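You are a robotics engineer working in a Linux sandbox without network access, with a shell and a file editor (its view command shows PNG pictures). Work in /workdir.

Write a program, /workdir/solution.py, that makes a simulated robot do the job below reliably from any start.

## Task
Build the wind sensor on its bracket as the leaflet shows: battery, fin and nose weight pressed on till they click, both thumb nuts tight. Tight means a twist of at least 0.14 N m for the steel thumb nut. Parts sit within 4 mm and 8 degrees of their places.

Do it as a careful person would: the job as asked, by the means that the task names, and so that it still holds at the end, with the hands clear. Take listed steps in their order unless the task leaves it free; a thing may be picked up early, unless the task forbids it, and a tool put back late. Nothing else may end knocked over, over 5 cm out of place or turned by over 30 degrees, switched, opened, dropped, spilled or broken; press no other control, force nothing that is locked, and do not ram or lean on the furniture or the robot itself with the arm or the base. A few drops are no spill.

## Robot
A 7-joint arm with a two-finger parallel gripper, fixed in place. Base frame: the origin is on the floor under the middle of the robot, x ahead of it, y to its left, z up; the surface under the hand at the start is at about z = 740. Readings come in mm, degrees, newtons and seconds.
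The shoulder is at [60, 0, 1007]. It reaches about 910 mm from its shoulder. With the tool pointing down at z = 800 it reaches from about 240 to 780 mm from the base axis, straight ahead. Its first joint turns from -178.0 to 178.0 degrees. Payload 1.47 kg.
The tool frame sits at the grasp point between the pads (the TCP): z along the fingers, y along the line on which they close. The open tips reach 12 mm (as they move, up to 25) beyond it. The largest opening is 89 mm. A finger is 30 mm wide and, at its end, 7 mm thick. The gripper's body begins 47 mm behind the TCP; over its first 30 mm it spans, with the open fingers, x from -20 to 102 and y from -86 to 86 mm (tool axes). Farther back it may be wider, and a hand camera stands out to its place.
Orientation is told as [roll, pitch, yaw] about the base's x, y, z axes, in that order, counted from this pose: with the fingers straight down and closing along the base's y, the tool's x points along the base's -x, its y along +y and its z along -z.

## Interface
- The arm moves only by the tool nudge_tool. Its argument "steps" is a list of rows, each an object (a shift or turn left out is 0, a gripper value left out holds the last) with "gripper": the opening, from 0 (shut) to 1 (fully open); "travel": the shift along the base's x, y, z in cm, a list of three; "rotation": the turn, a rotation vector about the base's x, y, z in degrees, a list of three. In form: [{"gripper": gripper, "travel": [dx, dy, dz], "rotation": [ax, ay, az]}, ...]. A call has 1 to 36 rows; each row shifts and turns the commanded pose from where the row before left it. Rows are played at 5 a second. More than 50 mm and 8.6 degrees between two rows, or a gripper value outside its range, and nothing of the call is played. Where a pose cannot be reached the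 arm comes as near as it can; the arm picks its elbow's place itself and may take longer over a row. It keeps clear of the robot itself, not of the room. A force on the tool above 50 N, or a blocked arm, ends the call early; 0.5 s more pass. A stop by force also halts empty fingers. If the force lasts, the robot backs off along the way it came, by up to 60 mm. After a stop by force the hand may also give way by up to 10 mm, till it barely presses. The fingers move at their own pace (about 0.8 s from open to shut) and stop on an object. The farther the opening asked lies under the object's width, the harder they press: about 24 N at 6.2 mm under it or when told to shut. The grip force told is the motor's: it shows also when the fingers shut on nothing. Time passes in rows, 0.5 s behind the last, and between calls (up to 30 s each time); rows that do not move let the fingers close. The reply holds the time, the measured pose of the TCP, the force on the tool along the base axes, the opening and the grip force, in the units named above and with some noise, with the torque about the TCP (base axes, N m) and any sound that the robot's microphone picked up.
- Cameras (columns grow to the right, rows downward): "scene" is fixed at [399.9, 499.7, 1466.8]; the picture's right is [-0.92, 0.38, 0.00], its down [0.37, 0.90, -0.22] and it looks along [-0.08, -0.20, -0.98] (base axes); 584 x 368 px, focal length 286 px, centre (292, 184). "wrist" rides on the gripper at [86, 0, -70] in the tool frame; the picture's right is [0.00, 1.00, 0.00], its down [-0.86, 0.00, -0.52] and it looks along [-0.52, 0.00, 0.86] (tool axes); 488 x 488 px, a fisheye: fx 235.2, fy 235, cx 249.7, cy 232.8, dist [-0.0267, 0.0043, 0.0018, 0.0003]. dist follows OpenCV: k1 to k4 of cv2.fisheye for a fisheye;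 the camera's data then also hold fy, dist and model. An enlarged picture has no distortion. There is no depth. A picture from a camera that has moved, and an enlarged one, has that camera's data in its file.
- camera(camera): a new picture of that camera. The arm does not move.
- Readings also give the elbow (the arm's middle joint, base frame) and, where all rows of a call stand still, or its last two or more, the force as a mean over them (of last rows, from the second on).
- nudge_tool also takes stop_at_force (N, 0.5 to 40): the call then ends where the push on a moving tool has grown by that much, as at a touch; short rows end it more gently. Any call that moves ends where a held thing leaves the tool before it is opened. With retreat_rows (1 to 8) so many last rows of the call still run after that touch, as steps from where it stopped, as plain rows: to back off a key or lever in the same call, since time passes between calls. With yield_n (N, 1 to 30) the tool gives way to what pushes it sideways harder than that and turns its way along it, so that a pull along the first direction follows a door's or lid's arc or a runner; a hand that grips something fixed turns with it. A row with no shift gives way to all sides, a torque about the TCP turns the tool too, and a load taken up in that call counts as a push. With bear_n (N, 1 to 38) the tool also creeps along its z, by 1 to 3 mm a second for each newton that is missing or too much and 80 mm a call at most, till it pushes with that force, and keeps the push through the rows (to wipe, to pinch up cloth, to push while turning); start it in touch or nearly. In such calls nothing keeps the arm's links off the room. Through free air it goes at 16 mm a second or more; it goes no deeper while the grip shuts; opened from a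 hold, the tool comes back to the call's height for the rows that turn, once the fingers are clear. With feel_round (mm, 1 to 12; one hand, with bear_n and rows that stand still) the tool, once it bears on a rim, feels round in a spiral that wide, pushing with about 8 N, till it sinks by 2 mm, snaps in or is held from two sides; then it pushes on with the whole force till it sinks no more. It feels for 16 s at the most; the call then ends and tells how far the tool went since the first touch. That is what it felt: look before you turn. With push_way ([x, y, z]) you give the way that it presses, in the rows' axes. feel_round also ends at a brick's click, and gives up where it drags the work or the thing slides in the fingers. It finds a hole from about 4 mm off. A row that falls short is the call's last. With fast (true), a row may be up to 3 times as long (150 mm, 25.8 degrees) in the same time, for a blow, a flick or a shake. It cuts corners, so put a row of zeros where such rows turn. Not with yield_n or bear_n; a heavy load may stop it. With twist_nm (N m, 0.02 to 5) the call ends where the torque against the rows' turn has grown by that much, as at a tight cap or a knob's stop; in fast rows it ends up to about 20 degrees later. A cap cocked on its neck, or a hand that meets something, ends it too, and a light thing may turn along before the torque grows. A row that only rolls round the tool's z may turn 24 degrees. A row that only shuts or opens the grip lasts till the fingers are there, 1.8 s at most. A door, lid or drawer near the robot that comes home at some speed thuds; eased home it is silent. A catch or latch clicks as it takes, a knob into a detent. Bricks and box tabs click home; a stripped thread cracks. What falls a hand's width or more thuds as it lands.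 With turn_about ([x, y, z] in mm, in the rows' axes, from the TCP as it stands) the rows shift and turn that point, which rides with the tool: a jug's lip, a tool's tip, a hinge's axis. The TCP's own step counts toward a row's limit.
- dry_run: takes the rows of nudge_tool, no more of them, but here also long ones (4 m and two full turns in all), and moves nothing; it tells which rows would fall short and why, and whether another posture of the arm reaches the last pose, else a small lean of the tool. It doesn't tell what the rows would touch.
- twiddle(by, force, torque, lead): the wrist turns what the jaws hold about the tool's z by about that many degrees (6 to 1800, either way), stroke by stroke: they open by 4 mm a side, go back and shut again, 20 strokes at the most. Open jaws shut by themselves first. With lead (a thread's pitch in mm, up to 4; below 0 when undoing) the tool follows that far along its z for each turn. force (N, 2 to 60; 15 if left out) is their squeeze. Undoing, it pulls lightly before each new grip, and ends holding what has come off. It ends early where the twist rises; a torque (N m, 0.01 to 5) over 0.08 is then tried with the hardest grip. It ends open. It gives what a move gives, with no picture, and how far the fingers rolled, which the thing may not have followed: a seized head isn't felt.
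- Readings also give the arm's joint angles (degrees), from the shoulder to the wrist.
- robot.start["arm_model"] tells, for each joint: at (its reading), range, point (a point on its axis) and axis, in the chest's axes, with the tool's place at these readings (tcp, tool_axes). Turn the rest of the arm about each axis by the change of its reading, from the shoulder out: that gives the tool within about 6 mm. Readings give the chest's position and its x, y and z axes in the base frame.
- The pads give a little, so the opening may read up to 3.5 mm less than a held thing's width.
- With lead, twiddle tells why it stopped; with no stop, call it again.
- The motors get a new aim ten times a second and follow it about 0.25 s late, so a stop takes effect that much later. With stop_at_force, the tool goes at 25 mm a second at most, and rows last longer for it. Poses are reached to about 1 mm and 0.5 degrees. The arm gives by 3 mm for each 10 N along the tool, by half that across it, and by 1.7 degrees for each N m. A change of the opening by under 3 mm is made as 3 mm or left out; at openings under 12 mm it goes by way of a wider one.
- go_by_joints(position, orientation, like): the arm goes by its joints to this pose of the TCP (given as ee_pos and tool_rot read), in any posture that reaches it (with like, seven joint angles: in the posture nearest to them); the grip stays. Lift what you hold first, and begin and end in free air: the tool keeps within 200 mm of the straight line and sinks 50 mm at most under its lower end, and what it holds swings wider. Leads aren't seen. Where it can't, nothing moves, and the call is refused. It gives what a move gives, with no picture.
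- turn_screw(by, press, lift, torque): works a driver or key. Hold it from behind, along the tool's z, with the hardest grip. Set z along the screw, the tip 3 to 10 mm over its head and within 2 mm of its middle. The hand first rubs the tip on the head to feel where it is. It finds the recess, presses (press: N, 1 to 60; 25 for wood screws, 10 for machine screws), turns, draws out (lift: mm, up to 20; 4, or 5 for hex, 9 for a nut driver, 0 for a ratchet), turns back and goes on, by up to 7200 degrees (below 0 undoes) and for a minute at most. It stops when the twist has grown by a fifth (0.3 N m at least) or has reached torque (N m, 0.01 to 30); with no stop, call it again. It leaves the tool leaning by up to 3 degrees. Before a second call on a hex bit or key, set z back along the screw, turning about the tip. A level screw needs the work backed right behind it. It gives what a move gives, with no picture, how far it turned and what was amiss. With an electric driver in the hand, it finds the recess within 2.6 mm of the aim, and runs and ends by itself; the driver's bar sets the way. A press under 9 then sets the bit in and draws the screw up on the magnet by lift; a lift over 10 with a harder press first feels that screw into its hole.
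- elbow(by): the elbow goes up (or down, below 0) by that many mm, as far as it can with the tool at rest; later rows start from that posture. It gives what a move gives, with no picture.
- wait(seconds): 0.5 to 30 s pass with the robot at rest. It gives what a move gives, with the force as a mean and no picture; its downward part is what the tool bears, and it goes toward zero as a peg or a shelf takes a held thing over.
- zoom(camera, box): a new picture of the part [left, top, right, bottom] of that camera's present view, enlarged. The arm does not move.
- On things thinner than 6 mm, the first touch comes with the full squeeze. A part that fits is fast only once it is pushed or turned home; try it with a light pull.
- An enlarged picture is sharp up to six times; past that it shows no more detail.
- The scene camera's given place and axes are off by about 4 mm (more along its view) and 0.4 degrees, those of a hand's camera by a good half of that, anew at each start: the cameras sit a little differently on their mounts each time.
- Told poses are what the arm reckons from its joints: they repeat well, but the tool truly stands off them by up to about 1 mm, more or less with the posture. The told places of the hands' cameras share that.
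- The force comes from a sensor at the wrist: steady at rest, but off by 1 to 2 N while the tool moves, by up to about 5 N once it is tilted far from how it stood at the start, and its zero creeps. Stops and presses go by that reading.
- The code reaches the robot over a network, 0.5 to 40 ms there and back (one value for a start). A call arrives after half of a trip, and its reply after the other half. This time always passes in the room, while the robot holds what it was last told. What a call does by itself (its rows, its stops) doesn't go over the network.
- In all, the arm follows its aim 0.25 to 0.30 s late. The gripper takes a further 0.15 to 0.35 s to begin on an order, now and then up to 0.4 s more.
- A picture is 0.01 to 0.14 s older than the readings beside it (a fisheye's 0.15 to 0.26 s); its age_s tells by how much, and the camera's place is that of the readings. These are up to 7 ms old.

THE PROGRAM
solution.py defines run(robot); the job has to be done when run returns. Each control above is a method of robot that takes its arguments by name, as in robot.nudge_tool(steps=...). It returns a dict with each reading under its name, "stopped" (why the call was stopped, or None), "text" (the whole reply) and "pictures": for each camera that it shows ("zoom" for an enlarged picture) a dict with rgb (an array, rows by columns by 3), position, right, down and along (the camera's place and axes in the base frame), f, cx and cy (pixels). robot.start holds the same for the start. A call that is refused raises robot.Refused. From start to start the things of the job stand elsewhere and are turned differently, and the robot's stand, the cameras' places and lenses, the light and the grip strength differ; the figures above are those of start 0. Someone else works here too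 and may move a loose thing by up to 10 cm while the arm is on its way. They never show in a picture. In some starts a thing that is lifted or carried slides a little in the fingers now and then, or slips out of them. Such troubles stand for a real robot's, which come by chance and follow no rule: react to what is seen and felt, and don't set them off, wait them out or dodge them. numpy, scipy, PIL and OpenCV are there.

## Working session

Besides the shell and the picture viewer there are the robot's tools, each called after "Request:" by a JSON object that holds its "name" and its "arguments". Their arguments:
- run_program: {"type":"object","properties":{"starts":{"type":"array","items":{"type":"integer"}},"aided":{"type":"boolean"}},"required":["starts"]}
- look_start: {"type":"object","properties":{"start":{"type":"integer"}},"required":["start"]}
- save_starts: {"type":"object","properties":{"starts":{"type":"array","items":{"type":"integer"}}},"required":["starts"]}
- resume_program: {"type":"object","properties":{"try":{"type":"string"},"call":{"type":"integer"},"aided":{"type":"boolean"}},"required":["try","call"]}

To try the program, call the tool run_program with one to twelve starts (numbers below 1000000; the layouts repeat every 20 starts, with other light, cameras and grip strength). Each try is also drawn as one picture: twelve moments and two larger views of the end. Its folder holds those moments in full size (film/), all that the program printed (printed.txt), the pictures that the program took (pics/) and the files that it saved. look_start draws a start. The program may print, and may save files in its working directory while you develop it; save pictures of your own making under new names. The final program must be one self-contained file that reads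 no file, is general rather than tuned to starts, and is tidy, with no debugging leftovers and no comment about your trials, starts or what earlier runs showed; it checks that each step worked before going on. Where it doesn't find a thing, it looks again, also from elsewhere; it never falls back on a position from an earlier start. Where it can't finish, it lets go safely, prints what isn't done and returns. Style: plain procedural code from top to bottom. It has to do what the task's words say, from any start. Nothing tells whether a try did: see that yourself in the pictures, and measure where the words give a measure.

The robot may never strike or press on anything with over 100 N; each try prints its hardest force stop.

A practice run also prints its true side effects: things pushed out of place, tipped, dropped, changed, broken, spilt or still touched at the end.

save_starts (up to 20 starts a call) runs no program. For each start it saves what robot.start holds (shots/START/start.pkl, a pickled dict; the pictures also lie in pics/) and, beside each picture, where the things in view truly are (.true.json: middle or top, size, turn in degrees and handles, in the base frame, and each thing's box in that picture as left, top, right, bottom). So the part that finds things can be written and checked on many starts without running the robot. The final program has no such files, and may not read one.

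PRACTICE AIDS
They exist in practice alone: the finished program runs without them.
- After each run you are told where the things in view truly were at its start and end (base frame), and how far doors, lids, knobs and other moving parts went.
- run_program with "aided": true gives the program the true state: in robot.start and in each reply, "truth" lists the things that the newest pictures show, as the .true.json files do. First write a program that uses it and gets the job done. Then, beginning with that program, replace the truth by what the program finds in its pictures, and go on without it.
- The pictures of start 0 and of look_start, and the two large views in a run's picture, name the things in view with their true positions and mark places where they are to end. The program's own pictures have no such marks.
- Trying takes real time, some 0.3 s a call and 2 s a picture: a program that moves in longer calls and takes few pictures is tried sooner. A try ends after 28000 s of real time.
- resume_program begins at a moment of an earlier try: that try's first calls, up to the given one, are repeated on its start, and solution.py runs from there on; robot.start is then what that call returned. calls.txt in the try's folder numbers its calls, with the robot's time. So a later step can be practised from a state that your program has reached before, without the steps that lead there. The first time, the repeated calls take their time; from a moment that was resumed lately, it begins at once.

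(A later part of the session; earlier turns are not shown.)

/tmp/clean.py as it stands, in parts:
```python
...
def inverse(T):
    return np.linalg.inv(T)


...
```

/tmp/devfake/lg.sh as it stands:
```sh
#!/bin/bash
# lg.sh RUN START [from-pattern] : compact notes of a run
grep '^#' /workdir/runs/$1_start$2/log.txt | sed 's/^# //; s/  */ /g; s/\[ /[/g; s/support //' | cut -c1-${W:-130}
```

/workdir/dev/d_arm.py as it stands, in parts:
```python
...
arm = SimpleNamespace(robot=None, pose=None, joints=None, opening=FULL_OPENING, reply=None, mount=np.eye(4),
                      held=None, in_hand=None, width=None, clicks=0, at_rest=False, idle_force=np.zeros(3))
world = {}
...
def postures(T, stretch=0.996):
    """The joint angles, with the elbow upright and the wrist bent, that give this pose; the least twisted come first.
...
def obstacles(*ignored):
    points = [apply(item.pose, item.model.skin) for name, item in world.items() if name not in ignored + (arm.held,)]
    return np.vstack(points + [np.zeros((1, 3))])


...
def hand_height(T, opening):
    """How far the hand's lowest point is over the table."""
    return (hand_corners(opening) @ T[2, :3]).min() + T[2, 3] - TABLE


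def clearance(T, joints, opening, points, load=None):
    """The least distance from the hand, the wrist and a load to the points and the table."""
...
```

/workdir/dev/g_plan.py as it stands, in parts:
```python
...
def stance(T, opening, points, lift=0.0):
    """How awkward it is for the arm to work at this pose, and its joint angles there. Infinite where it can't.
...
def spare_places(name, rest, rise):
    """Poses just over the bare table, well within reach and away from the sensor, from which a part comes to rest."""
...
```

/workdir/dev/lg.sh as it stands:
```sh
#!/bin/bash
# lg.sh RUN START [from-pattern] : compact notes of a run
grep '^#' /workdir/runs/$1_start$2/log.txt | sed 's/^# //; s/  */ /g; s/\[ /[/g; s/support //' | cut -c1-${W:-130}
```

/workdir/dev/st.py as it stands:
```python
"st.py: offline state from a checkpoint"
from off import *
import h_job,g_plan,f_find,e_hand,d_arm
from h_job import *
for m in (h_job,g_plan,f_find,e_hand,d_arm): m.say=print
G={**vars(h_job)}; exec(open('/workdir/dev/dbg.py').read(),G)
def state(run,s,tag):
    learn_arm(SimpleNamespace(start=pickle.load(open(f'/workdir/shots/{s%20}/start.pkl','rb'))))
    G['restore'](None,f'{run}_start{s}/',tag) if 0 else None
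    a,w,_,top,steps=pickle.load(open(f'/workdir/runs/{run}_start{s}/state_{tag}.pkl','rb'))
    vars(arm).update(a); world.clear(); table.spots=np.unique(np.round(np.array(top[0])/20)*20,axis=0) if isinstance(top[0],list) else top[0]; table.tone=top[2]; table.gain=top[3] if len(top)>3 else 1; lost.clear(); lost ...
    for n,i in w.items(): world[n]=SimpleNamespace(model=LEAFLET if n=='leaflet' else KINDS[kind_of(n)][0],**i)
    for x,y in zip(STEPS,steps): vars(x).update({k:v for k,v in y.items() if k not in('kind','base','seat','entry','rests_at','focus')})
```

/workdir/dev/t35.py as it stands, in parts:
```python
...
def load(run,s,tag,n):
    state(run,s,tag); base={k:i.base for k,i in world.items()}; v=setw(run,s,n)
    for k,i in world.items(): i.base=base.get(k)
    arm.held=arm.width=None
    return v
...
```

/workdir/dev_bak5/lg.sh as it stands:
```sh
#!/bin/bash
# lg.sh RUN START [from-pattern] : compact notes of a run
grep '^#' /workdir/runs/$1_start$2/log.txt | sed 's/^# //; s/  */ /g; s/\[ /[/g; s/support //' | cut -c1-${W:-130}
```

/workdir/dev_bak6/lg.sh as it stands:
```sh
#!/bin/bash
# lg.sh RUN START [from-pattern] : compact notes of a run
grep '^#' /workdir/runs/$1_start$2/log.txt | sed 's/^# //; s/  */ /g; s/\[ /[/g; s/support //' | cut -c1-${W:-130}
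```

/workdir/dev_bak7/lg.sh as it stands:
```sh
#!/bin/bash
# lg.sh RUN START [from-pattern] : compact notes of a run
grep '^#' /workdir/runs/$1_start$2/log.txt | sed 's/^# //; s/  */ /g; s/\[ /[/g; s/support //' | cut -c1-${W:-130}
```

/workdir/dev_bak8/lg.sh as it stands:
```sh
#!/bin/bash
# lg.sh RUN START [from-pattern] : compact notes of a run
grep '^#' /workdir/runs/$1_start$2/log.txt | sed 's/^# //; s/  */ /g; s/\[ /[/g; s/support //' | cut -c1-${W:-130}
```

```bash
cd /workdir/dev; sed -n '/checkpoint 11/,$p' ../runs/050_start197/log.txt | cut -c1-330 | sed -n '100,135p'; cat > t42.py <<'E'
from t35 import *
v=load('050',197,'11',138)
arm.held='fin'; arm.in_hand=v.rec['in_hand']; arm.opening=4.0; arm.width=4
print(world['fin stand'].pose, arm.in_hand)
pts=obstacles()
for pl in spare_places('fin',0,1):
    T=pl@inverse(arm.in_hand)
    print(T[:3,3],postures(T),hand_height(T,14),[clearance(T,j,14,pts) for j in postures(T)],stance(T,14,pts,15))
E
OMP_NUM_THREADS=1 python3 t42.py; cat t39.py
```

```text
# borne [ 1.48 -0.04  5.39  0.15 -0.69  0.12] [ 0.3 -0.9  6. ]
558 nudge_tool {'steps': (4, [0.21, -0.95, 18.58], [0.0, -0.0, -0.0])} t 1061.3 real 1674 [743.1, -14.9, 916.0] [1.3, 46.5, 103.2] [0.3, -0.1, -2.8] [-0.29, -0.03, -0.03] 4.0 25.4 [14.7, 46.8, -3.5, 67.0, -46.3, 73.7, 106.3] {} 
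559 nudge_tool {'steps': (1, [0.69, -4.02, 3.82], [0.62, 0.25, -0.11])} t 1062.0 real 1676 [742.9, -16.0, 917.9] [1.7, 45.6, 103.7] [-0.3, 4.4, -6.3] [-0.26, 0.0, -0.08] 4.0 26.2 [14.2, 46.5, -3.1, 66.8, -45.7, 73.8, 105.3] {} 
560 nudge_tool {'steps': (15, [0.54, -1.7, -14.34], [-0.13, -0.28, -0.13]), 'stop_at_force': 3} t 1064.0 real 1681 [743.3, -16.3, 916.8] [1.1, 45.3, 103.2] [0.0, 1.6, -1.7] [-0.13, 0.04, -0.04] 4.0 25.6 [14.0, 46.3, -3.1, 67.3, -45.5, 73.1, 105.6] {'stopped': 'stopped in row 7: the force on the tool changed by as much as was ask
# felt [-3.07  0.07 18.64 -0.14  0.71  0.22] [-0.5  1.5 -1.8]
561 nudge_tool {'steps': (1, [0.06, -0.27, 5.35], [0.0, 0.0, 0.0])} t 1064.7 real 1683 [742.8, -15.8, 918.8] [1.4, 45.5, 103.5] [-0.5, 2.9, -7.8] [-0.32, 0.05, -0.08] 4.0 25.8 [14.2, 46.3, -3.3, 67.1, -45.5, 73.5, 105.4] {} 
562 nudge_tool {'steps': (1, [-0.47, 2.89, 1.35], [-0.67, -0.28, -0.22])} t 1065.5 real 1686 [742.9, -15.3, 919.8] [1.5, 45.9, 103.4] [0.5, -0.5, -9.9] [-0.19, 0.04, -0.06] 4.0 26.0 [14.5, 46.4, -3.4, 66.9, -45.7, 73.9, 105.5] {} 
563 nudge_tool {'steps': (16, [-0.55, 2.55, -15.77], [-0.0, -0.03, -0.01]), 'stop_at_force': 3} t 1068.2 real 1691 [744.1, -14.7, 919.4] [0.3, 46.4, 102.7] [0.3, -1.3, -1.2] [-0.12, -0.01, 0.0] 4.0 26.0 [14.8, 46.3, -3.8, 67.3, -46.2, 73.2, 106.5] {'stopped': 'stopped in row 11: the force on the tool changed by as much as was as
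# felt [ 2.34  1.64 21.34  0.42 -0.39  0.32] [-0.2 -1.4 -1.3]
564 nudge_tool {'steps': (1, [0.03, -0.14, 2.65], [0.0, -0.0, -0.0])} t 1069.7 real 1695 [742.1, -13.9, 921.4] [0.7, 45.7, 103.0] [0.2, 0.2, -0.3] [-0.03, 0.04, -0.03] 4.0 26.1 [14.6, 45.8, -3.5, 67.6, -45.6, 73.4, 105.9] {} 
565 nudge_tool {'steps': (1, [1.46, -6.31, -1.24], [-0.01, 0.31, -0.3])} t 1070.5 real 1697 [743.5, -16.8, 919.8] [1.4, 45.0, 103.1] [-0.7, 4.3, -0.4] [0.22, 0.08, -0.02] 4.0 25.4 [14.0, 46.6, -3.3, 66.2, -44.8, 73.9, 104.8] {} 
566 nudge_tool {'steps': (17, [0.3, -2.22, -16.03], [-0.57, -0.34, 0.06]), 'stop_at_force': 3} t 1073.9 real 1704 [743.9, -16.2, 911.2] [1.1, 45.3, 103.2] [0.1, 0.6, 0.0] [0.02, 0.04, -0.03] 4.0 25.1 [14.3, 47.0, -3.6, 67.1, -45.2, 72.8, 105.8] {'stopped': 'stopped in row 14: the force on the tool changed by as much as was ask'}
# felt [-4.25  0.68 13.05 -0.14  0.71  0.22] [-0.4  0.5 -0.1]
567 nudge_tool {'steps': (2, [0.13, -0.56, 10.94], [0.0, 0.0, 0.0])} t 1074.9 real 1706 [744.2, -15.2, 918.3] [1.4, 45.7, 103.5] [-0.5, 2.4, -6.3] [-0.27, 0.01, -0.01] 4.0 25.3 [14.6, 46.7, -3.8, 66.5, -45.3, 73.6, 105.2] {} 
568 nudge_tool {'steps': (1, [-0.79, -1.91, 13.16], [-0.61, -0.29, -0.23])} t 1075.6 real 1708 [741.9, -15.1, 921.0] [1.6, 45.6, 103.1] [2.3, 3.6, -18.9] [0.04, -0.11, -0.18] 4.0 25.4 [14.7, 46.3, -3.8, 66.7, -44.9, 74.2, 105.2] {} 
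# TROUBLE the arm falls short
569 wait {'seconds': 0.6} t 1076.8 real 1711 [741.7, -15.3, 921.3] [1.7, 45.4, 103.2] [1.5, 3.7, -18.5] [0.08, -0.05, -0.16] 4.0 25.6 [14.6, 46.3, -3.8, 66.6, -44.8, 74.2, 105.1] {'mean force': [1.74, 3.67, -18.65]} 
570 zoom {'camera': 'wrist', 'box': [177, 192, 321, 336]} t None real 1712 138 {} 
# measure fin 138 [ 0.66  0.06 -0.28  0.02  0.22 -0.11] support 0.85 159
571 nudge_tool {'steps': (17, [-0.0, -0.0, 65.0], [0.0, 0.0, -0.0]), 'stop_at_force': 8} t 1080.8 real 1719 [743.5, -19.4, 1000.1] [0.7, 45.9, 102.5] [0.1, 0.1, -0.4] [-0.03, 0.02, -0.02] 4.0 25.9 [15.1, 43.6, -4.4, 59.6, -43.6, 80.7, 98.6] {} 
# TROUBLE there is no way to set the fin down
572 wait {'seconds': 0.6} t 1083.1 real 1724 [743.4, -19.4, 999.7] [0.8, 45.9, 102.6] [0.3, 0.0, -0.5] [-0.04, 0.03, -0.04] 4.0 26.1 [15.1, 43.6, -4.4, 59.6, -43.6, 80.7, 98.6] {'mean force': [0.37, 0.03, -0.5]} 
573 zoom {'camera': 'wrist', 'box': [177, 190, 321, 335]} t None real 1725 139 {} 
# measure fin 139 [ 0.44  0.25 -0.22  0.08 -0.09 -0.23] support 0.81 164
# TROUBLE there is no way to set the fin down
574 zoom {'camera': 'wrist', 'box': [176, 189, 321, 334]} t None real 1729 140 {} 
# measure fin 140 [ 0.76 -0.01 -0.33 -0.01 -0.54 -0.02] support 0.87 163
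# TROUBLE there is no way to set the fin down
575 zoom {'camera': 'wrist', 'box': [177, 189, 321, 333]} t None real 1733 141 {} 
# measure fin 141 [ 0.09 -0.01 -0.07 -0.02 -0.07 -0.03] support 0.87 163
# TROUBLE there is no way to set the fin down
576 zoom {'camera': 'wrist', 'box': [177, 189, 320, 333]} t None real 1738 142 {} 
# measure fin 142 [ 0.06 -0.01 -0.06 -0.01 -0.04  0.01] support 0.87 164
# TROUBLE there is no way to set the fin down
577 zoom {'camera': 'wrist', 'box': [177, 189, 320, 333]} t None real 1742 143 {} 
# measure fin 143 [ 0.01 -0.02 -0.04 -0.01 -0.    0.02] support 0.88 164
[[  0.72   0.69   0.   922.75]
 [ -0.69   0.72   0.   -50.76]
 [  0.     0.     1.   739.75]
 [  0.     0.     0.     1.  ]] [[  0.66   0.     0.75 -26.7 ]
 [ -0.01  -1.     0.01  -0.74]
 [  0.75  -0.01  -0.66  35.57]
 [  0.     0.     0.     1.  ]]
[915.85 -44.46 812.24] [] 44.13572292462072 [] (inf, None)
[929.66 -57.06 812.24] [] 44.13572292462072 [] (inf, None)
import glob,re,numpy as np
for f in sorted(glob.glob('/workdir/runs/04[2-9]_start*/log.txt')+glob.glob('/workdir/runs/05*_start*/log.txt')):
    on=False; out=[]
    for l in open(f):
        if l.startswith('# plan '): 
            on=l.startswith('# plan fin')
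            if on: out.append('|c%.0f/%.0f'%tuple(map(float,l.split()[3:5])))
        if on and (l.startswith('# felt') or l.startswith('# borne')):
            v=np.array(re.findall(r'\[(.*?)\]',l)[0].split(),float); out.append(('' if 'felt' in l else 'b')+'%.1f'%v[2])
        if on and l.startswith('# TROUBLE'): out.append('T')
        if l.startswith('# sits fin'): out.append('S'); on=False
    if out: print(f.split('/')[3],' '.join(out)[:260])
```

```bash
cd /workdir/dev; grep -l "^# aside fin" ../runs/0[3-5]*/log.txt; grep -c "fin didn't stay" ../runs/0[3-5]*/log.txt | grep -v ":0"; grep "TROUBLE.*fin" ../runs/04[0-9]*/log.txt ../runs/05*/log.txt | cut -d: -f1,2 | sed 's/..\/runs\///; s/\/log.txt:# TROUBLE//' | sort | uniq -c; python3 t39.py | tail -60
```

```text
../runs/040_start36/log.txt
../runs/045_start140/log.txt
../runs/040_start36/log.txt:1
../runs/045_start140/log.txt:1
      6 040_start21 the fingers missed the bearing 1
      2 040_start27 not to be seen
      4 040_start27 the fingers met something on the way to the nut 1
      5 040_start27 there is no way to take the fin
      7 040_start28 the fingers missed the bearing 1
      2 040_start28 the fingers missed the cup 3
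      5 040_start31 the fingers missed the battery
      1 040_start36 not to be seen
      1 040_start36 the fin didn't stay as it was set down
      7 040_start37 there is no way to take the fin
      1 044_start106 the fin isn't seen in its place
      5 044_start106 the fingers missed the vane
      1 044_start128 the fingers missed the cup 3
      4 045_start105 not to be seen
      6 045_start105 the fin had to be dragged, and has to be found anew
      1 045_start108 the fingers missed the cup 3
      3 045_start114 the fin doesn't lie as it seemed to
      1 045_start114 the fingers missed the cup 2
      1 045_start136 the fingers missed the nut 1
      1 045_start140 the fin didn't stay as it was set down
      1 045_start140 the fin is no longer where it was
      2 046_start165 the fin doesn't go in
      1 046_start168 the fingers missed the cup 1
     12 046_start171 the fingers missed the hub
     12 048_start190 the fin doesn't lie as it seemed to
     11 050_start197 there is no way to set the fin down
      1 050_start198 the fingers missed the cup 1
      1 050_start198 the fingers missed the cup 3
044_start103 |c12/10 9.9 10.9 1.6 S
044_start106 |c3/1 1.5 T T T T T T |c0/0 T T |c18/15 T |c18/15 T |c18/15 T |c18/15 T
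044_start107 |c14/10 7.2 b6.7 b6.1 8.5 b8.0 b7.2 b7.1 0.6 S
044_start109 |c24/18 9.4 10.9 8.9 b1.5 S
044_start110 |c17/12 8.9 b8.3 b7.6 b7.3 13.5 10.0 8.5 b8.1 b7.8 8.5 b8.1 b7.7 10.0 10.1 8.4 b7.8 b7.0 b6.9 13.5 8.4 b4.2 S
044_start115 |c12/9 10.2 11.4 9.5 10.6 10.0 11.6 10.6 10.1 11.3 1.6 S
044_start117 |c22/17 9.2 11.1 1.3 S
044_start118 |c16/12 8.2 b7.5 b6.9 9.5 7.2 b-1.2 S
044_start121 |c3/0 1.5 S
044_start128 |c12/10 7.1 b-0.4 S
044_start140 |c4/2 10.2 10.8 1.6 S
045_start102 |c3/0 1.3 S
045_start104 |c2/1 1.6 S
045_start105 |c27/20 T T T T T T T |c19/15 T T T T T
045_start106 |c2/0 T |c6/2 1.7 S
045_start108 |c13/10 T |c13/10 8.7 b8.0 b8.0 b0.2 S
045_start111 |c7/4 9.0 b8.4 b2.8 S
045_start112 |c5/4 1.1 S
045_start113 |c30/25 1.9 S
045_start114 |c20/12 T |c20/12 T |c20/12 T |c20/12 9.3 9.9 1.5 S
046_start160 |c5/2 9.9 10.6 1.2 S
046_start161 |c3/0 1.8 S
046_start162 |c2/0 1.4 S
046_start163 |c12/10 8.0 b7.3 b7.2 b6.8 9.6 1.0 S
046_start164 |c2/1 1.1 S
046_start165 |c27/20 11.2 11.2 9.4 9.2 10.8 11.1 10.8 9.5 10.3 10.0 9.3 9.7 11.2 11.5 9.6 10.9 10.1 11.8 9.6 11.6 11.5 T |c19/15 9.1 11.0 9.4 9.4 11.2 11.2 11.3 9.7 11.3 9.2 9.6 11.3 11.2 11.1 9.6 11.1 9.4 9.6 11.3 11.3 11.4 T |c31/20 8.3 b2.8 S
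046_start166 |c2/0 1.6 S
046_start167 |c14/12 7.9 b7.4 b7.2 9.2 1.2 S
046_start168 |c13/10 8.4 b7.8 b7.3 9.1 7.3 b6.8 b6.6 18.2 8.0 b7.6 b7.1 9.7 8.6 b7.7 b7.2 b6.5 5.2 b-2.4 S
046_start169 |c28/21 8.3 b7.6 b7.6 b7.2 14.2 0.7 S
046_start170 |c17/12 9.1 10.9 1.2 S
047_start171 |c7/4 2.1 S
048_start172 |c5/4 1.5 S
048_start174 |c19/12 1.5 S
048_start175 |c12/9 1.3 S
048_start176 |c2/0 2.0 S
048_start177 |c22/17 13.4 13.6 14.2 14.1 13.9 12.6 14.2 3.3 S
048_start178 |c16/12 1.2 S
048_start179 |c4/3 1.4 S
048_start185 |c27/20 7.7 b-0.1 S
048_start189 |c30/22 1.3 S
048_start190 |c17/12 T |c17/12 T |c17/12 T |c17/12 T |c18/12 T |c17/12 T |c17/12 T |c17/12 T |c17/12 T |c17/12 T |c17/12 T |c17/12 T
048_start193 |c30/25 1.5 S
049_start190 |c17/12 1.4 S
050_start194 |c20/12 1.0 S
050_start195 |c12/9 1.0 S
050_start196 |c2/0 1.8 S
050_start197 |c22/17 7.5 b6.7 b6.7 b5.7 b5.5 8.3 b6.7 b6.7 b5.6 b5.4 14.9 19.9 21.2 6.8 b6.5 b5.5 b5.4 18.6 21.3 13.1 T T T T T T T T T T T T
050_start198 |c16/12 1.0 S
050_start199 |c4/3 2.0 S
050_start200 |c5/2 1.4 S
050_start201 |c2/0 8.5 b3.9 S
050_start202 |c3/0 1.7 S
050_start203 |c12/10 1.6 S
050_start204 |c2/1 1.7 S
050_start205 |c27/20 1.5 S
```

```bash
cd /workdir/dev; W=170 ./lg.sh 045 140 | grep -A16 "^aside fin" | head -40; W=170 ./lg.sh 040 36 | grep -A10 "^aside fin" | head -30; W=170 ./lg.sh 046 165 | grep -B1 -A9 "fin doesn't go in" | head -40
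```

```text
aside fin 5.322250950487927 2.4 [0. 0. 0.] [770.98 163.65 769.09] 0.0
measure fin 227 [-0.24 0.18 -0.23 0. 0. 1.04] 0.96 135
measure fin 228 [-0.12 -0.33 -0.16 0.12 0.43 -0.05] 1.00 130
measure fin 229 [0.03 -0.09 0. -0.07 -0.02 0.04] 1.00 130
measure fin 230 [0.56 -0.1 -0.27 0. 0. 0.03] 0.98 135
aside fin 5.303557591682514 3.6 [0. 0. 0.] [770.98 163.65 769.09] 0.0
measure fin 231 [-0.42 0.09 -0.17 0. 0. 0.15] 0.99 86
measure fin 232 [-0.17 0.18 -0.06 -0.07 0.3 0.02] 0.98 141
measure fin 233 [-0.16 -0.02 0.01 -0. 0.14 -0.03] 1.00 142
measure fin 234 [0.22 0.47 -0.24 0. 0. 0.54] 1.00 70
aside fin 7.09059519493367 2.4 [0. 0. 0.] [770.98 163.65 769.09] 0.0
measure fin 235 [0. 0.21 -0.19 0. 0. -0.1 ] 0.98 135
measure fin 236 [-0.23 -0.45 0.02 -0.02 0.37 -0. ] 0.99 123
measure fin 237 [-0.18 -0.04 0.07 -0.04 0.17 0.03] 1.00 122
measure fin 238 [0.12 -0.38 -0.27 0. 0. 0.46] 0.98 134
aside fin 7.301703038235272 3.6 [0. 0. 0.] [770.98 163.65 769.09] 0.0
measure fin 239 [-0.11 0.18 -0.18 0. 0. -0.33] 1.00 83
measure fin 240 [-0.14 -0.32 -0.1 0.23 0.31 0.05] 0.98 139
measure fin 241 [-0.12 -0.05 0.02 0.02 0.08 0.06] 1.00 139
measure fin 242 [0.12 0.22 -0.2 0. 0. 0.63] 1.00 76
aside fin 7.281681440188729 5.6 [0. 0. 0.] [770.98 163.65 769.09] 0.0
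measure fin 243 [0.23 0.4 -0.21 0. 0. -0.6 ] 1.00 113
measure fin 244 [-0.06 -0.21 0.05 0.13 -0.09 -0.06] 0.94 106
measure fin 245 [-0.11 0.03 -0. 0.02 0.08 0.01] 0.99 106
measure fin 246 [0.19 0.14 -0.26 0. 0. 0.06] 1.00 117
aside fin 8.017751162992191 4.4 [0. 0. 0.] [770.98 163.65 769.09] 0.0
measure fin 247 [-0.15 0.02 -0.16 0. 0. -0.16] 0.99 137
measure fin 248 [-0.3 -0.19 0.13 0.17 0.21 -0.01] 1.00 118
measure fin 249 [-0.23 -0.01 0.04 0.01 0.18 0.05] 1.00 117
measure fin 250 [0.71 0.37 -0.31 0. 0. 0.09] 0.98 138
aside fin 8.361465662207072 2.4 [0. 0. 0.] [770.98 163.65 769.09] 0.0
measure fin 251 [1. 0.15 -0.09 0. 0. 0.03] 1.00 194
measure fin 252 [-0.06 -0.11 -0.11 -0.02 0.02 0. ] 0.97 105
measure fin 253 [-0. -0.01 -0.03 0.03 -0. -0.01] 0.97 105
measure fin 254 [0.2 -0.17 -0.26 0. 0. 0.27] 1.00 194
TROUBLE there is no way to bring the nose to its place
measure nose 255 [0.41 0.11 1.23 0. -3.14 -0. ] 0.77 91
measure fin 257 [-0.1 -0.38 -0.12 0. 0. -1.15] 0.73 410
aside fin 8.706112775305817 4.4 [0. 0. 0.] [770.98 163.65 769.09] 0.0
measure fin 259 [0.52 0.52 -0.06 0. 0. 0.68] 1.00 196
aside fin 1.4735453096441242 0.0 [0. 0. 0.] [613.59 184.17 769.55] 0.0
measure fin 195 [-0.72 1.43 -0.27 0. 0. -0.16] 1.00 195
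measure fin 196 [-0.1 -0.1 -0.12 0.11 0.04 0.02] 0.91 69
CHAOS fin now height 78
TROUBLE chaos
measure fin 197 [0.01 -0.1 0.01 -0.06 -0. 0.1 ] 0.78 67
measure fin 198 [0.01 0.04 -0.01 -0.01 -0.01 0.06] 0.72 68
measure fin 199 [0.1 0.31 0.01 0. 0. -0.59] 1.00 198
aside fin 1.448478253145026 0.0 [0. 0. 0.] [613.59 184.17 769.55] 0.0
measure fin 200 [0.07 0.68 0.08 0. 0. -1.19] 0.97 167
measure fin 201 [0.02 -0.03 -0.1 -0.2 0.08 0.09] 0.92 153
measure fin 202 [-0.01 0.31 0.01 0.28 0.02 -0.03] 0.93 158
measure fin 203 [0.31 1.63 0.48 0. 0. -1.48] 0.98 168
aside fin 2.725317772075617 1.2 [0. 0. 0.] [613.59 184.17 769.55] 0.0
measure fin 204 [-0.87 -0.59 -0.33 0. 0. 1. ] 1.00 196
measure fin 205 [0.09 0.34 -0.21 0.06 0.08 -0.18] 0.94 79
measure fin 206 [0.07 -0.01 -0.07 -0.05 0.1 -0.06] 0.97 77
measure fin 207 [-0.38 0.22 -0.21 0. 0. -0.69] 1.00 194
aside fin 2.6952324889592703 1.2 [0. 0. 0.] [613.59 184.17 769.55] 0.0
measure fin 208 [0.19 0.51 -0. 0. 0. -0.61] 0.97 168
measure fin 209 [0.08 0.23 -0.04 -0.13 -0.03 0.13] 0.91 150
measure fin 210 [0.07 0.07 0.01 0.03 -0.05 -0.06] 0.91 151
measure fin 211 [-0.75 2.55 0.21 0. 0. -2.61] 0.96 166
aside fin 3.045948707015352 1.2 [0. 0. 0.] [613.59 184.17 769.55] 0.0
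measure fin 212 [-0.19 -1.55 -0.17 0. 0. 2.86] 0.92 193
measure fin 213 [-0.02 0.14 0.09 -0.11 0.06 -0.01] 0.78 79
measure fin 214 [0.03 0.09 0.01 -0.03 -0.02 0.01] 0.97 79
measure fin 215 [-0.47 0.08 -0.13 0. 0. 0.51] 1.00 178
plan bearing 2 2.4085321571134974 0.0 0 [0. 0. 0.]
measure bearing 2 216 [0.58 -0.4 0.28 0. 0. -0. ] 1.00 187
felt [0.43 -0.22 11.52 -0.18 0.01 -0.2 ] [-0.1 -0.3 1.3]
TROUBLE the fin doesn't go in
measure fin 143 [-0.01 -0.26 -0.15 -0.54 0.01 -0.63] 0.90 244
REFUSED go_by_joints it found no way there; nothing moved {'position': [508.5, 238.5, 903.1], 'orientation': [15.5, 0.3, 158.0], 'like': [32.1, 20.1, 0.0, 100.2, -9.7, 72
measure fin 144 [-0.01 0.4 0.01 0.72 -0.02 1.29] 0.91 240
measure fin 145 [0.53 1.69 -1.63 0. 1.4 -0. ] 0.88 293
plan fin 19.001326528676085 15.35 0 [0. 0. 0.]
measure fin 146 [-0.32 0.47 1.38 0. -0.13 0. ] 0.99 325
measure fin 147 [0.06 0.8 -0.84 -0.62 0.11 1.74] 0.89 268
REFUSED go_by_joints it found no way there; nothing moved {'position': [761.6, 158.8, 970.2], 'orientation': [-90.9, 64.2, 134.6], 'like': [1.4, 33.1, 0.0, 102.8, 126.9, 
measure fin 148 [-0.07 -0.39 0.13 1.73 0.32 0.48] 0.90 263
--
felt [0.89 0.16 11.45 -0.21 -0.05 -0.32] [0.2 0.1 1.4]
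TROUBLE the fin doesn't go in
measure fin 160 [0.01 0.05 -0.06 -0.07 -0.01 -0.03] 0.90 263
measure fin 161 [0.03 0.11 -0.17 -0.22 -0.05 -0.38] 0.92 263
measure fin 162 [-0.59 1.31 0.77 0. 0. 2.1 ] 0.85 245
plan fin 31.08598410160611 19.7 30 [0. 0. 0.]
swing vane 30 vane 2.230812804558781
measure vane 163 [0.59 -1.09 0.29 -1.97 -0.73 0.16] 0.78 302
measure vane 164 [0.26 0.45 0.25 2.38 0.03 -0.04] 0.87 299
measure fin 165 [-0.1 2.23 -0.4 0. 0. -3.5 ] 0.86 245
measure fin 166 [1.34 -7.23 1.13 -6.1 0.97 14.39] 0.93 251
```

```bash
cd /workdir/dev; W=170 ./lg.sh 050 198 | sed -n '/checkpoint 4/,/checkpoint 7/p' | cut -c1-150; W=170 ./lg.sh 050 198 | grep -B12 -A12 "nut 2 doesn't seem" | cut -c1-170
```

```text
checkpoint 4 217
plan cup 2 1.7720652515031121 1.0 0 [0. 0. 0.]
measure cup 2 73 [-0.44 0.12 -0.61 0.15 -0.06 -0.09] 0.97 376
measure cup 2 74 [-0.47 -0.42 0.04 -1.29 0.58 0.1 ] 0.96 350
measure cup 2 75 [0.17 -0.04 -0.04 -0.02 0.02 0.03] 0.89 351
measure hub 76 [-0.27 -1.51 -1.64 0.57 0.32 0.04] 0.87 453
measure cup 2 77 [0.08 0.04 -0.09 -0.11 -0.11 -0.02] 0.90 345
felt [0.1 0.06 7.66 0.21 0.23 -0.21] [0.2 -0.4 0.3]
borne [1.04 0.03 5.89 0.22 0.64 -0.21] [0.2 -0.5 -0.2]
borne [0.75 0.06 -1.16 0.32 1.03 -0.22] [0.2 -0.4 2.8]
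measure hub 78 [0.46 1.4 1.67 -0.7 -0.36 -0.27] 0.89 530
measure cup 2 79 [0.6 -0.1 -0.66 -0.22 3.27 -0.49] 0.93 200
sits cup 2 [0.6 -0.1 -0.66] 3.2791090994009986
checkpoint 5 247
plan cup 3 1.8322672775336466 0.0 -90 [0. 0. 0.]
swing hub -90 cup 2 4.166931548782453
measure hub 80 [0.33 0.16 0.02 -0.06 0.13 -0.05] 0.96 487
measure hub 81 [-0.35 -0.83 0.11 0.26 0.16 2.64] 0.97 493
measure cup 3 82 [-7.35 -3.59 -3.68 -0.1 -0.19 0.89] 0.98 380
TROUBLE the cup 3 doesn't lie as it seemed to
measure cup 3 83 [1.05 -0.05 -0.13 0.01 -0.06 -0.13] 0.90 726
plan cup 1 2.0702539314961244 0.0 0 [0. 0. 0.]
measure cup 1 85 [-0.08 -1.38 -2.01 -0.2 0.04 -0.23] 0.99 378
TROUBLE the fingers missed the cup 1
measure cup 1 86 [0.75 0.2 4.22 -1.82 9.94 -0.24] 0.92 689
measure nut 2 88 [1.25 -1.1 0.13 0. 0. -0. ] 0.96 270
plan cup 1 2.7643461617877616 1.0 0 [0. 0. 0.]
measure cup 1 90 [-0.61 -0.35 -0.09 -0.17 0.13 0.26] 0.99 380
measure cup 1 91 [-0.12 -0.5 0.04 -0.72 0.19 0.1 ] 0.97 353
measure cup 1 92 [-0.22 1.43 0.55 -3.51 1. -3.55] 0.91 358
measure hub 93 [0.7 0.56 -0.95 -0.4 0.29 -0. ] 0.84 31
measure cup 1 94 [0.23 -0.15 -0.02 -0.1 0.01 -0.01] 0.94 359
felt [0.8 0.36 6.49 0.08 0.32 -0.08] [-0.8 -0.5 2.6]
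borne [0.64 0.07 -2.35 0.18 0.35 0.03] [-1. 0.1 3.1]
measure hub 95 [0.05 -0.91 0.7 0.52 -0.08 0.63] 0.87 612
measure cup 1 96 [1.03 -0.9 -1.9 -0.27 3.06 -0.03] 0.89 181
sits cup 1 [1.03 -0.9 -1.9 ] 3.0692104631415735
checkpoint 6 320
plan cup 3 2.8056804941039495 1.0 -75 [0. 0. 0.]
swing hub -75 cup 2 4.005564347271181
measure hub 97 [0.26 0.54 -0.06 -0.2 -0.04 -0.13] 0.89 483
measure hub 98 [-0.04 -0.21 0.3 -0.37 0.67 2.09] 0.88 468
measure cup 3 99 [-0.41 -0.33 -0.07 -0.04 0.02 0.2 ] 0.96 380
measure cup 3 100 [0.02 -0.12 -0.03 1. -0.1 0.01] 0.97 359
measure cup 3 101 [0.17 -0.2 -0.11 -0.01 0.03 -0.01] 0.95 358
measure hub 102 [-1.45 -0.03 -1.13 -0.21 -0.25 0.02] 0.78 74
measure cup 3 103 [0.08 -0.05 0.02 -0.01 0.02 -0.02] 0.95 362
felt [0.29 0.57 7.11 0.28 0.28 0.29] [-0.3 0.1 1. ]
borne [0.64 1.01 6.5 0.87 1.17 0.09] [-0.1 -1. 5.1]
borne [-0.45 -0.09 1.56 0.34 0.82 0.19] [-0.1 0. 0.2]
borne [-0.45 -0.46 -12.84 0.34 0.82 0.19] [0.3 -0.2 0.1]
measure hub 104 [1.27 0.3 0.83 0.58 -0.1 1.68] 0.79 687
measure cup 3 105 [-0.07 -0.98 -0.88 1.08 -1.74 -2.09] 0.26 190
TROUBLE the cup 3 isn't seen in its place
measure hub 106 [-0.03 0.05 -0.07 -0.12 0.23 -0.39] 0.82 506
measure hub 108 [0.15 -0.06 0.29 0. 0.16 0. ] 0.84 505
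review cup 3 107 [3.52 -2.15 13.44 7.42 8.06 -2.18] 0.3534414
identify cup 111 [643.45 -170.21 752. ] 0.52 0.50 0.49 0.49 0.55 0.49 0.47 0.67 0.48 0.55 0.47 0.42 0.89 0.89 0.89 0.92 0.55
identified 0.92 1094 [638.98 -217.92 746.41] [0.2 -0.98 0. ]
aside cup 3 0.29294225937974017 0.0 [0. 0. 0.] [475.87 -293.74 748.61] 89.99999999999999
measure cup 3 114 [-0.15 0.61 -0.56 0.24 -0.11 -0. ] 0.95 378
measure cup 3 115 [-1.35 -1.07 -0.46 -1.25 0.63 0.36] 0.98 355
TROUBLE stopped on the way (the held thing left the tool; the commanded pose is now the measured one)
identify cup 118 [654.92 -261.29 752. ] 0.85 0.86 0.28 0.37 0.62 0.29 0.24 0.36 0.32 0.53 0.32 0.30 0.33 0.52 0.86 0.46 0.88
identified 0.88 840 [685.1 -222.08 745.2 ] [-0.04 1. -0.08]
plan cup 3 13.150996441568207 9.653333333333334 90 [0. 0. 0.]
swing hub 90 cup 2 4.227451054664398
measure hub 121 [0.56 0.16 -0.24 -0.4 -0.32 -0.05] 0.87 491
measure hub 122 [-0.63 0.78 -0.15 0.29 -0.73 -1.82] 0.91 427
measure cup 3 123 [-0.17 0.03 -0.4 -4.21 0.66 -0.33] 0.92 170
TROUBLE the fingers missed the cup 3
measure cup 3 124 [-0.82 0.46 -0.39 0.77 -0.31 -0.29] 0.90 589
measure vane 126 [1.64 -0.36 0.29 0. 0. -0.3 ] 0.80 865
plan cup 3 5.149627565722309 3.653333333333334 0 [0. 0. 0.]
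measure cup 3 128 [-0.64 -1.11 0.18 -1.17 0.51 0.02] 0.97 287
measure cup 3 129 [2.19 -6.64 0.12 -0.43 0.19 8.85] 0.99 229
measure cup 3 130 [0.06 -0.19 0.59 -0.44 1.01 0.1 ] 0.89 227
measure hub 131 [0.72 0.24 -0.2 -0.44 -0.26 -0.06] 0.87 77
measure cup 3 132 [-0.07 -0.04 -0.78 1.07 -1.1 0. ] 0.91 237
felt [0.33 -0.3 7.35 -0.22 0.19 0.18] [0.2 0.1 0.1]
borne [0.56 -0.69 6.67 -0.5 0.42 0.17] [1.4 0.2 3.4]
borne [1.16 -0.1 4.01 -0.6 0.43 0.27] [2.2 -0.1 3.8]
borne [2. 0.22 -3.81 -0.39 0.51 0.07] [0.9 -0.2 0.5]
measure hub 133 [-0.56 -0.14 0.42 0.76 0.44 -4.29] 0.81 664
measure cup 3 134 [3.05 0.52 -0.82 -0.27 -0.99 0.4 ] 0.31 210
TROUBLE the cup 3 isn't seen in its place
measure hub 135 [-0.09 -0.13 0.45 0.03 0.12 -0.22] 0.85 481
measure hub 137 [-0.18 0.07 -0.06 0.28 0.39 0.2 ] 0.90 546
review cup 3 136 [2.11 2.25 21.06 -3.21 -17. -4.93] 0.28705797
identify cup 140 [598.09 -78.3 752. ] 0.63 0.53 0.64 0.92 0.92 0.63 0.34 0.40 0.54 0.42 0.50 0.35 0.55 0.91 0.92 0.95 0.35
identified 0.95 860 [543.35 -81.03 746.97] [0.2 -0.98 0.01]
aside cup 3 7.025797046692823 6.5 [25.98 15. 0. ] [453.74 -244.13 748.61] 89.99999999999999
measure cup 3 143 [-0.04 0.35 0.14 -0.85 0.08 0.3 ] 0.94 329
measure cup 3 144 [-0.72 -0.71 -0.17 3.34 -0.55 0.69] 0.97 198
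measure cup 3 145 [0.24 0.08 0.14 0.06 -0.04 -0.11] 0.99 198
measure cup 3 146 [0.43 0.36 0.07 -0.39 -0.17 -0.99] 0.97 318
plan cup 3 2.078463610192606 1.0 150 [0. 0. 0.]
swing hub 150 cup 2 4.604752311744413
measure hub 147 [-0.06 0.53 -0.45 -0.25 -0.62 -0.03] 0.94 540
measure hub 148 [-0.78 0.52 -0. -0.25 -0.34 -2.99] 0.92 543
measure cup 3 149 [0.44 0.43 -1.05 -0.84 -0.07 -0.07] 0.99 324
measure cup 3 150 [-0.25 -0.69 -0.18 -0.37 0.53 0.43] 0.98 327
REFUSED go_by_joints it found no way there; nothing moved {'position': [533.5, -39.1, 1043.9], 'orientation': [90.8, -0.6, 147.1], 'like': [19.8, 47.2
measure cup 3 151 [0.09 0.26 -0.23 -0.26 -0.2 -0.36] 0.92 327
measure hub 152 [-1.52 -0.32 -1.84 0.1 0.58 0.08] 0.59 527
measure hub 153 [-0.2 -0.17 0.22 0.93 0.18 0.07] 0.89 421
measure cup 3 154 [0.14 -0.02 -0.02 -0.13 -0.01 -0.02] 0.93 324
measure cup 3 155 [0.01 0.07 0.09 0.1 0.06 -0.04] 0.94 325
felt [-0.11 -0.1 6.31 0.04 0.25 0.07] [0.2 0.5 2.2]
borne [0.1 -0.2 -1.8 -0.43 -0.29 0.07] [0. -0.1 -0.1]
measure hub 156 [0.63 0.02 -0.35 -0.37 -0.12 2.53] 0.81 690
measure cup 3 157 [0.66 -0.03 0.18 -0.16 3.4 0.67] 0.99 231
sits cup 3 [0.66 -0.03 0.18] 3.400616135789829
checkpoint 7 581
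checkpoint 9 668
plan nut 2 0.14164591254437758 0.0 0 [0. 0. 0.]
measure nut 2 178 [-0.02 -0.3 0.64 0. 0. -0. ] 1.00 136
measure nut 2 179 [0.69 -0.46 0.42 0.77 -0.19 0.02] 0.97 130
measure nut 2 180 [0.03 -0.04 -0.01 -0.01 -0.06 0. ] 0.99 130
measure bracket 181 [-0.92 1.19 -0.02 0. 0. 0. ] 0.97 180
measure nut 2 182 [-0. -0.03 0.02 -0.05 0. -0. ] 0.99 130
felt [0.39 -0.25 6.43 -0.09 -0.05 -0.04] [0.3 -0.4 0.6]
twiddle None 1010.0 166.20000000000005 [-0.03, 0.04, -0.03]
twiddle the grip shut on nothing 781.0 169.5 [-0.03, 0.06, -0.04]
measure nut 2 183 [0.39 -0.53 1.47 0.39 0.65 -0. ] 1.00 136
sits nut 2 [0.53 0.39 1.47] 0.7545254155232051
TROUBLE the nut 2 doesn't seem to sit right
measure nose 184 [0.82 -0.48 -0.17 0. 0. 0. ] 1.00 133
measure bracket 186 [0.06 -0.33 -0.08 0. 0. 0. ] 0.91 108
measure bracket 188 [0.07 0.21 -0.06 0. 0. 0. ] 0.92 131
review nut 2 187 [0.29 -0.17 1.03 0.52 -0.05 -0.01] 0.9948291
sits nut 2 [0.17 0.29 1.03] 0.5236497960981136
measure nut 2 190 [0.44 0.05 0.42 -0.2 0.65 -0. ] 0.99 136
twiddle the twist at the wrist rose to the torque asked for 362.0 161.60000000000002 [-0.04, 0.07, -0.03]
measure nut 2 191 [0.52 -0.05 0.45 0.38 0.56 -0. ] 1.00 136
sits nut 2 [0.05 0.52 0.45] 0.6747131373464444
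checkpoint 10 725
plan nose 6.805793503136715 3.2 0 [0. 0. 0.]
measure nose 192 [-0.1 -0.19 0. 0. 0. 0. ] 0.94 78
```

```bash
cd /workdir/dev; cat > t45.py <<'E'
import glob,re,numpy as np,collections
R=collections.defaultdict(list)
for f in sorted(glob.glob('/workdir/runs/04[2-9]_start*/log.txt')+glob.glob('/workdir/runs/05*_start*/log.txt')):
    kind=None; last=None; seq=[]
    for l in open(f):
        if l.startswith('# plan '): kind=l.split()[2]; last=None; seq=[]
        if l.startswith('# felt') or l.startswith('# borne'):
            a=re.findall(r'\[(.*?)\]',l); v=np.array(a[0].split(),float); F=np.array(a[1].split(),float); last=(v,F); seq.append('%.1f(%.0f)'%(v[2],F[2]))
        if last and (l.startswith('# sits') or l.startswith('# TROUBLE')):
            ok=l.startswith('# sits')
            R[kind].append((ok,last[0][2],last[1][2]))
            if not ok or last[0][2]<-3: print(f.split('/')[3],kind,' '.join(seq)[-100:],l.strip()[:70])
            last=None; seq=[]
for k,r in R.items():
    r=np.array(r); g=r[r[:,0]>0]
    print(k,len(r),len(g),np.percentile(g[:,1],[0,1,5,50,95,100]).round(1))
E
python3 t45.py
```

```text
044_start106 fin 1.5(0) # TROUBLE the fin isn't seen in its place
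046_start164 nose 4.2(-0) -3.1(3) # sits nose [-0.03  0.03  0.18] 0.20543144383538733
046_start165 fin  10.3(2) 10.0(2) 9.3(2) 9.7(2) 11.2(2) 11.5(1) 9.6(1) 10.9(1) 10.1(1) 11.8(1) 9.6(1) 11.6(2) 11.5(1) # TROUBLE the fin doesn't go in
046_start165 fin ) 11.3(1) 9.2(1) 9.6(2) 11.3(2) 11.2(2) 11.1(2) 9.6(2) 11.1(1) 9.4(2) 9.6(2) 11.3(2) 11.3(2) 11.4(1) # TROUBLE the fin doesn't go in
050_start197 fin 7(4) 5.6(5) 5.4(6) 14.9(-0) 19.9(-1) 21.2(-3) 6.8(2) 6.5(4) 5.5(6) 5.4(6) 18.6(-2) 21.3(-1) 13.1(-0) # TROUBLE the arm falls short
050_start198 cup 7.1(1) 6.5(5) 1.6(0) -12.8(0) # TROUBLE the cup 3 isn't seen in its place
050_start198 cup 7.3(0) 6.7(3) 4.0(4) -3.8(0) # TROUBLE the cup 3 isn't seen in its place
battery 59 59 [ 7.8  8.1  8.5  9.8 10.1 10.2]
bearing 116 116 [-0.2 -0.1 -0.   0.3  0.5  0.9]
hub 57 57 [0.1 0.1 0.2 0.4 0.7 0.9]
cup 173 171 [-3.  -2.3 -1.7 -1.   0.   1. ]
vane 57 57 [-2.8 -2.5 -2.  -0.3  0.3  1. ]
nut 113 113 [5.8 5.8 6.  6.4 6.7 7. ]
nose 55 55 [-3.1 -2.9 -2.5  1.3  2.3  4.2]
fin 56 52 [-2.4 -1.8 -0.3  1.5  3.   4.2]
```

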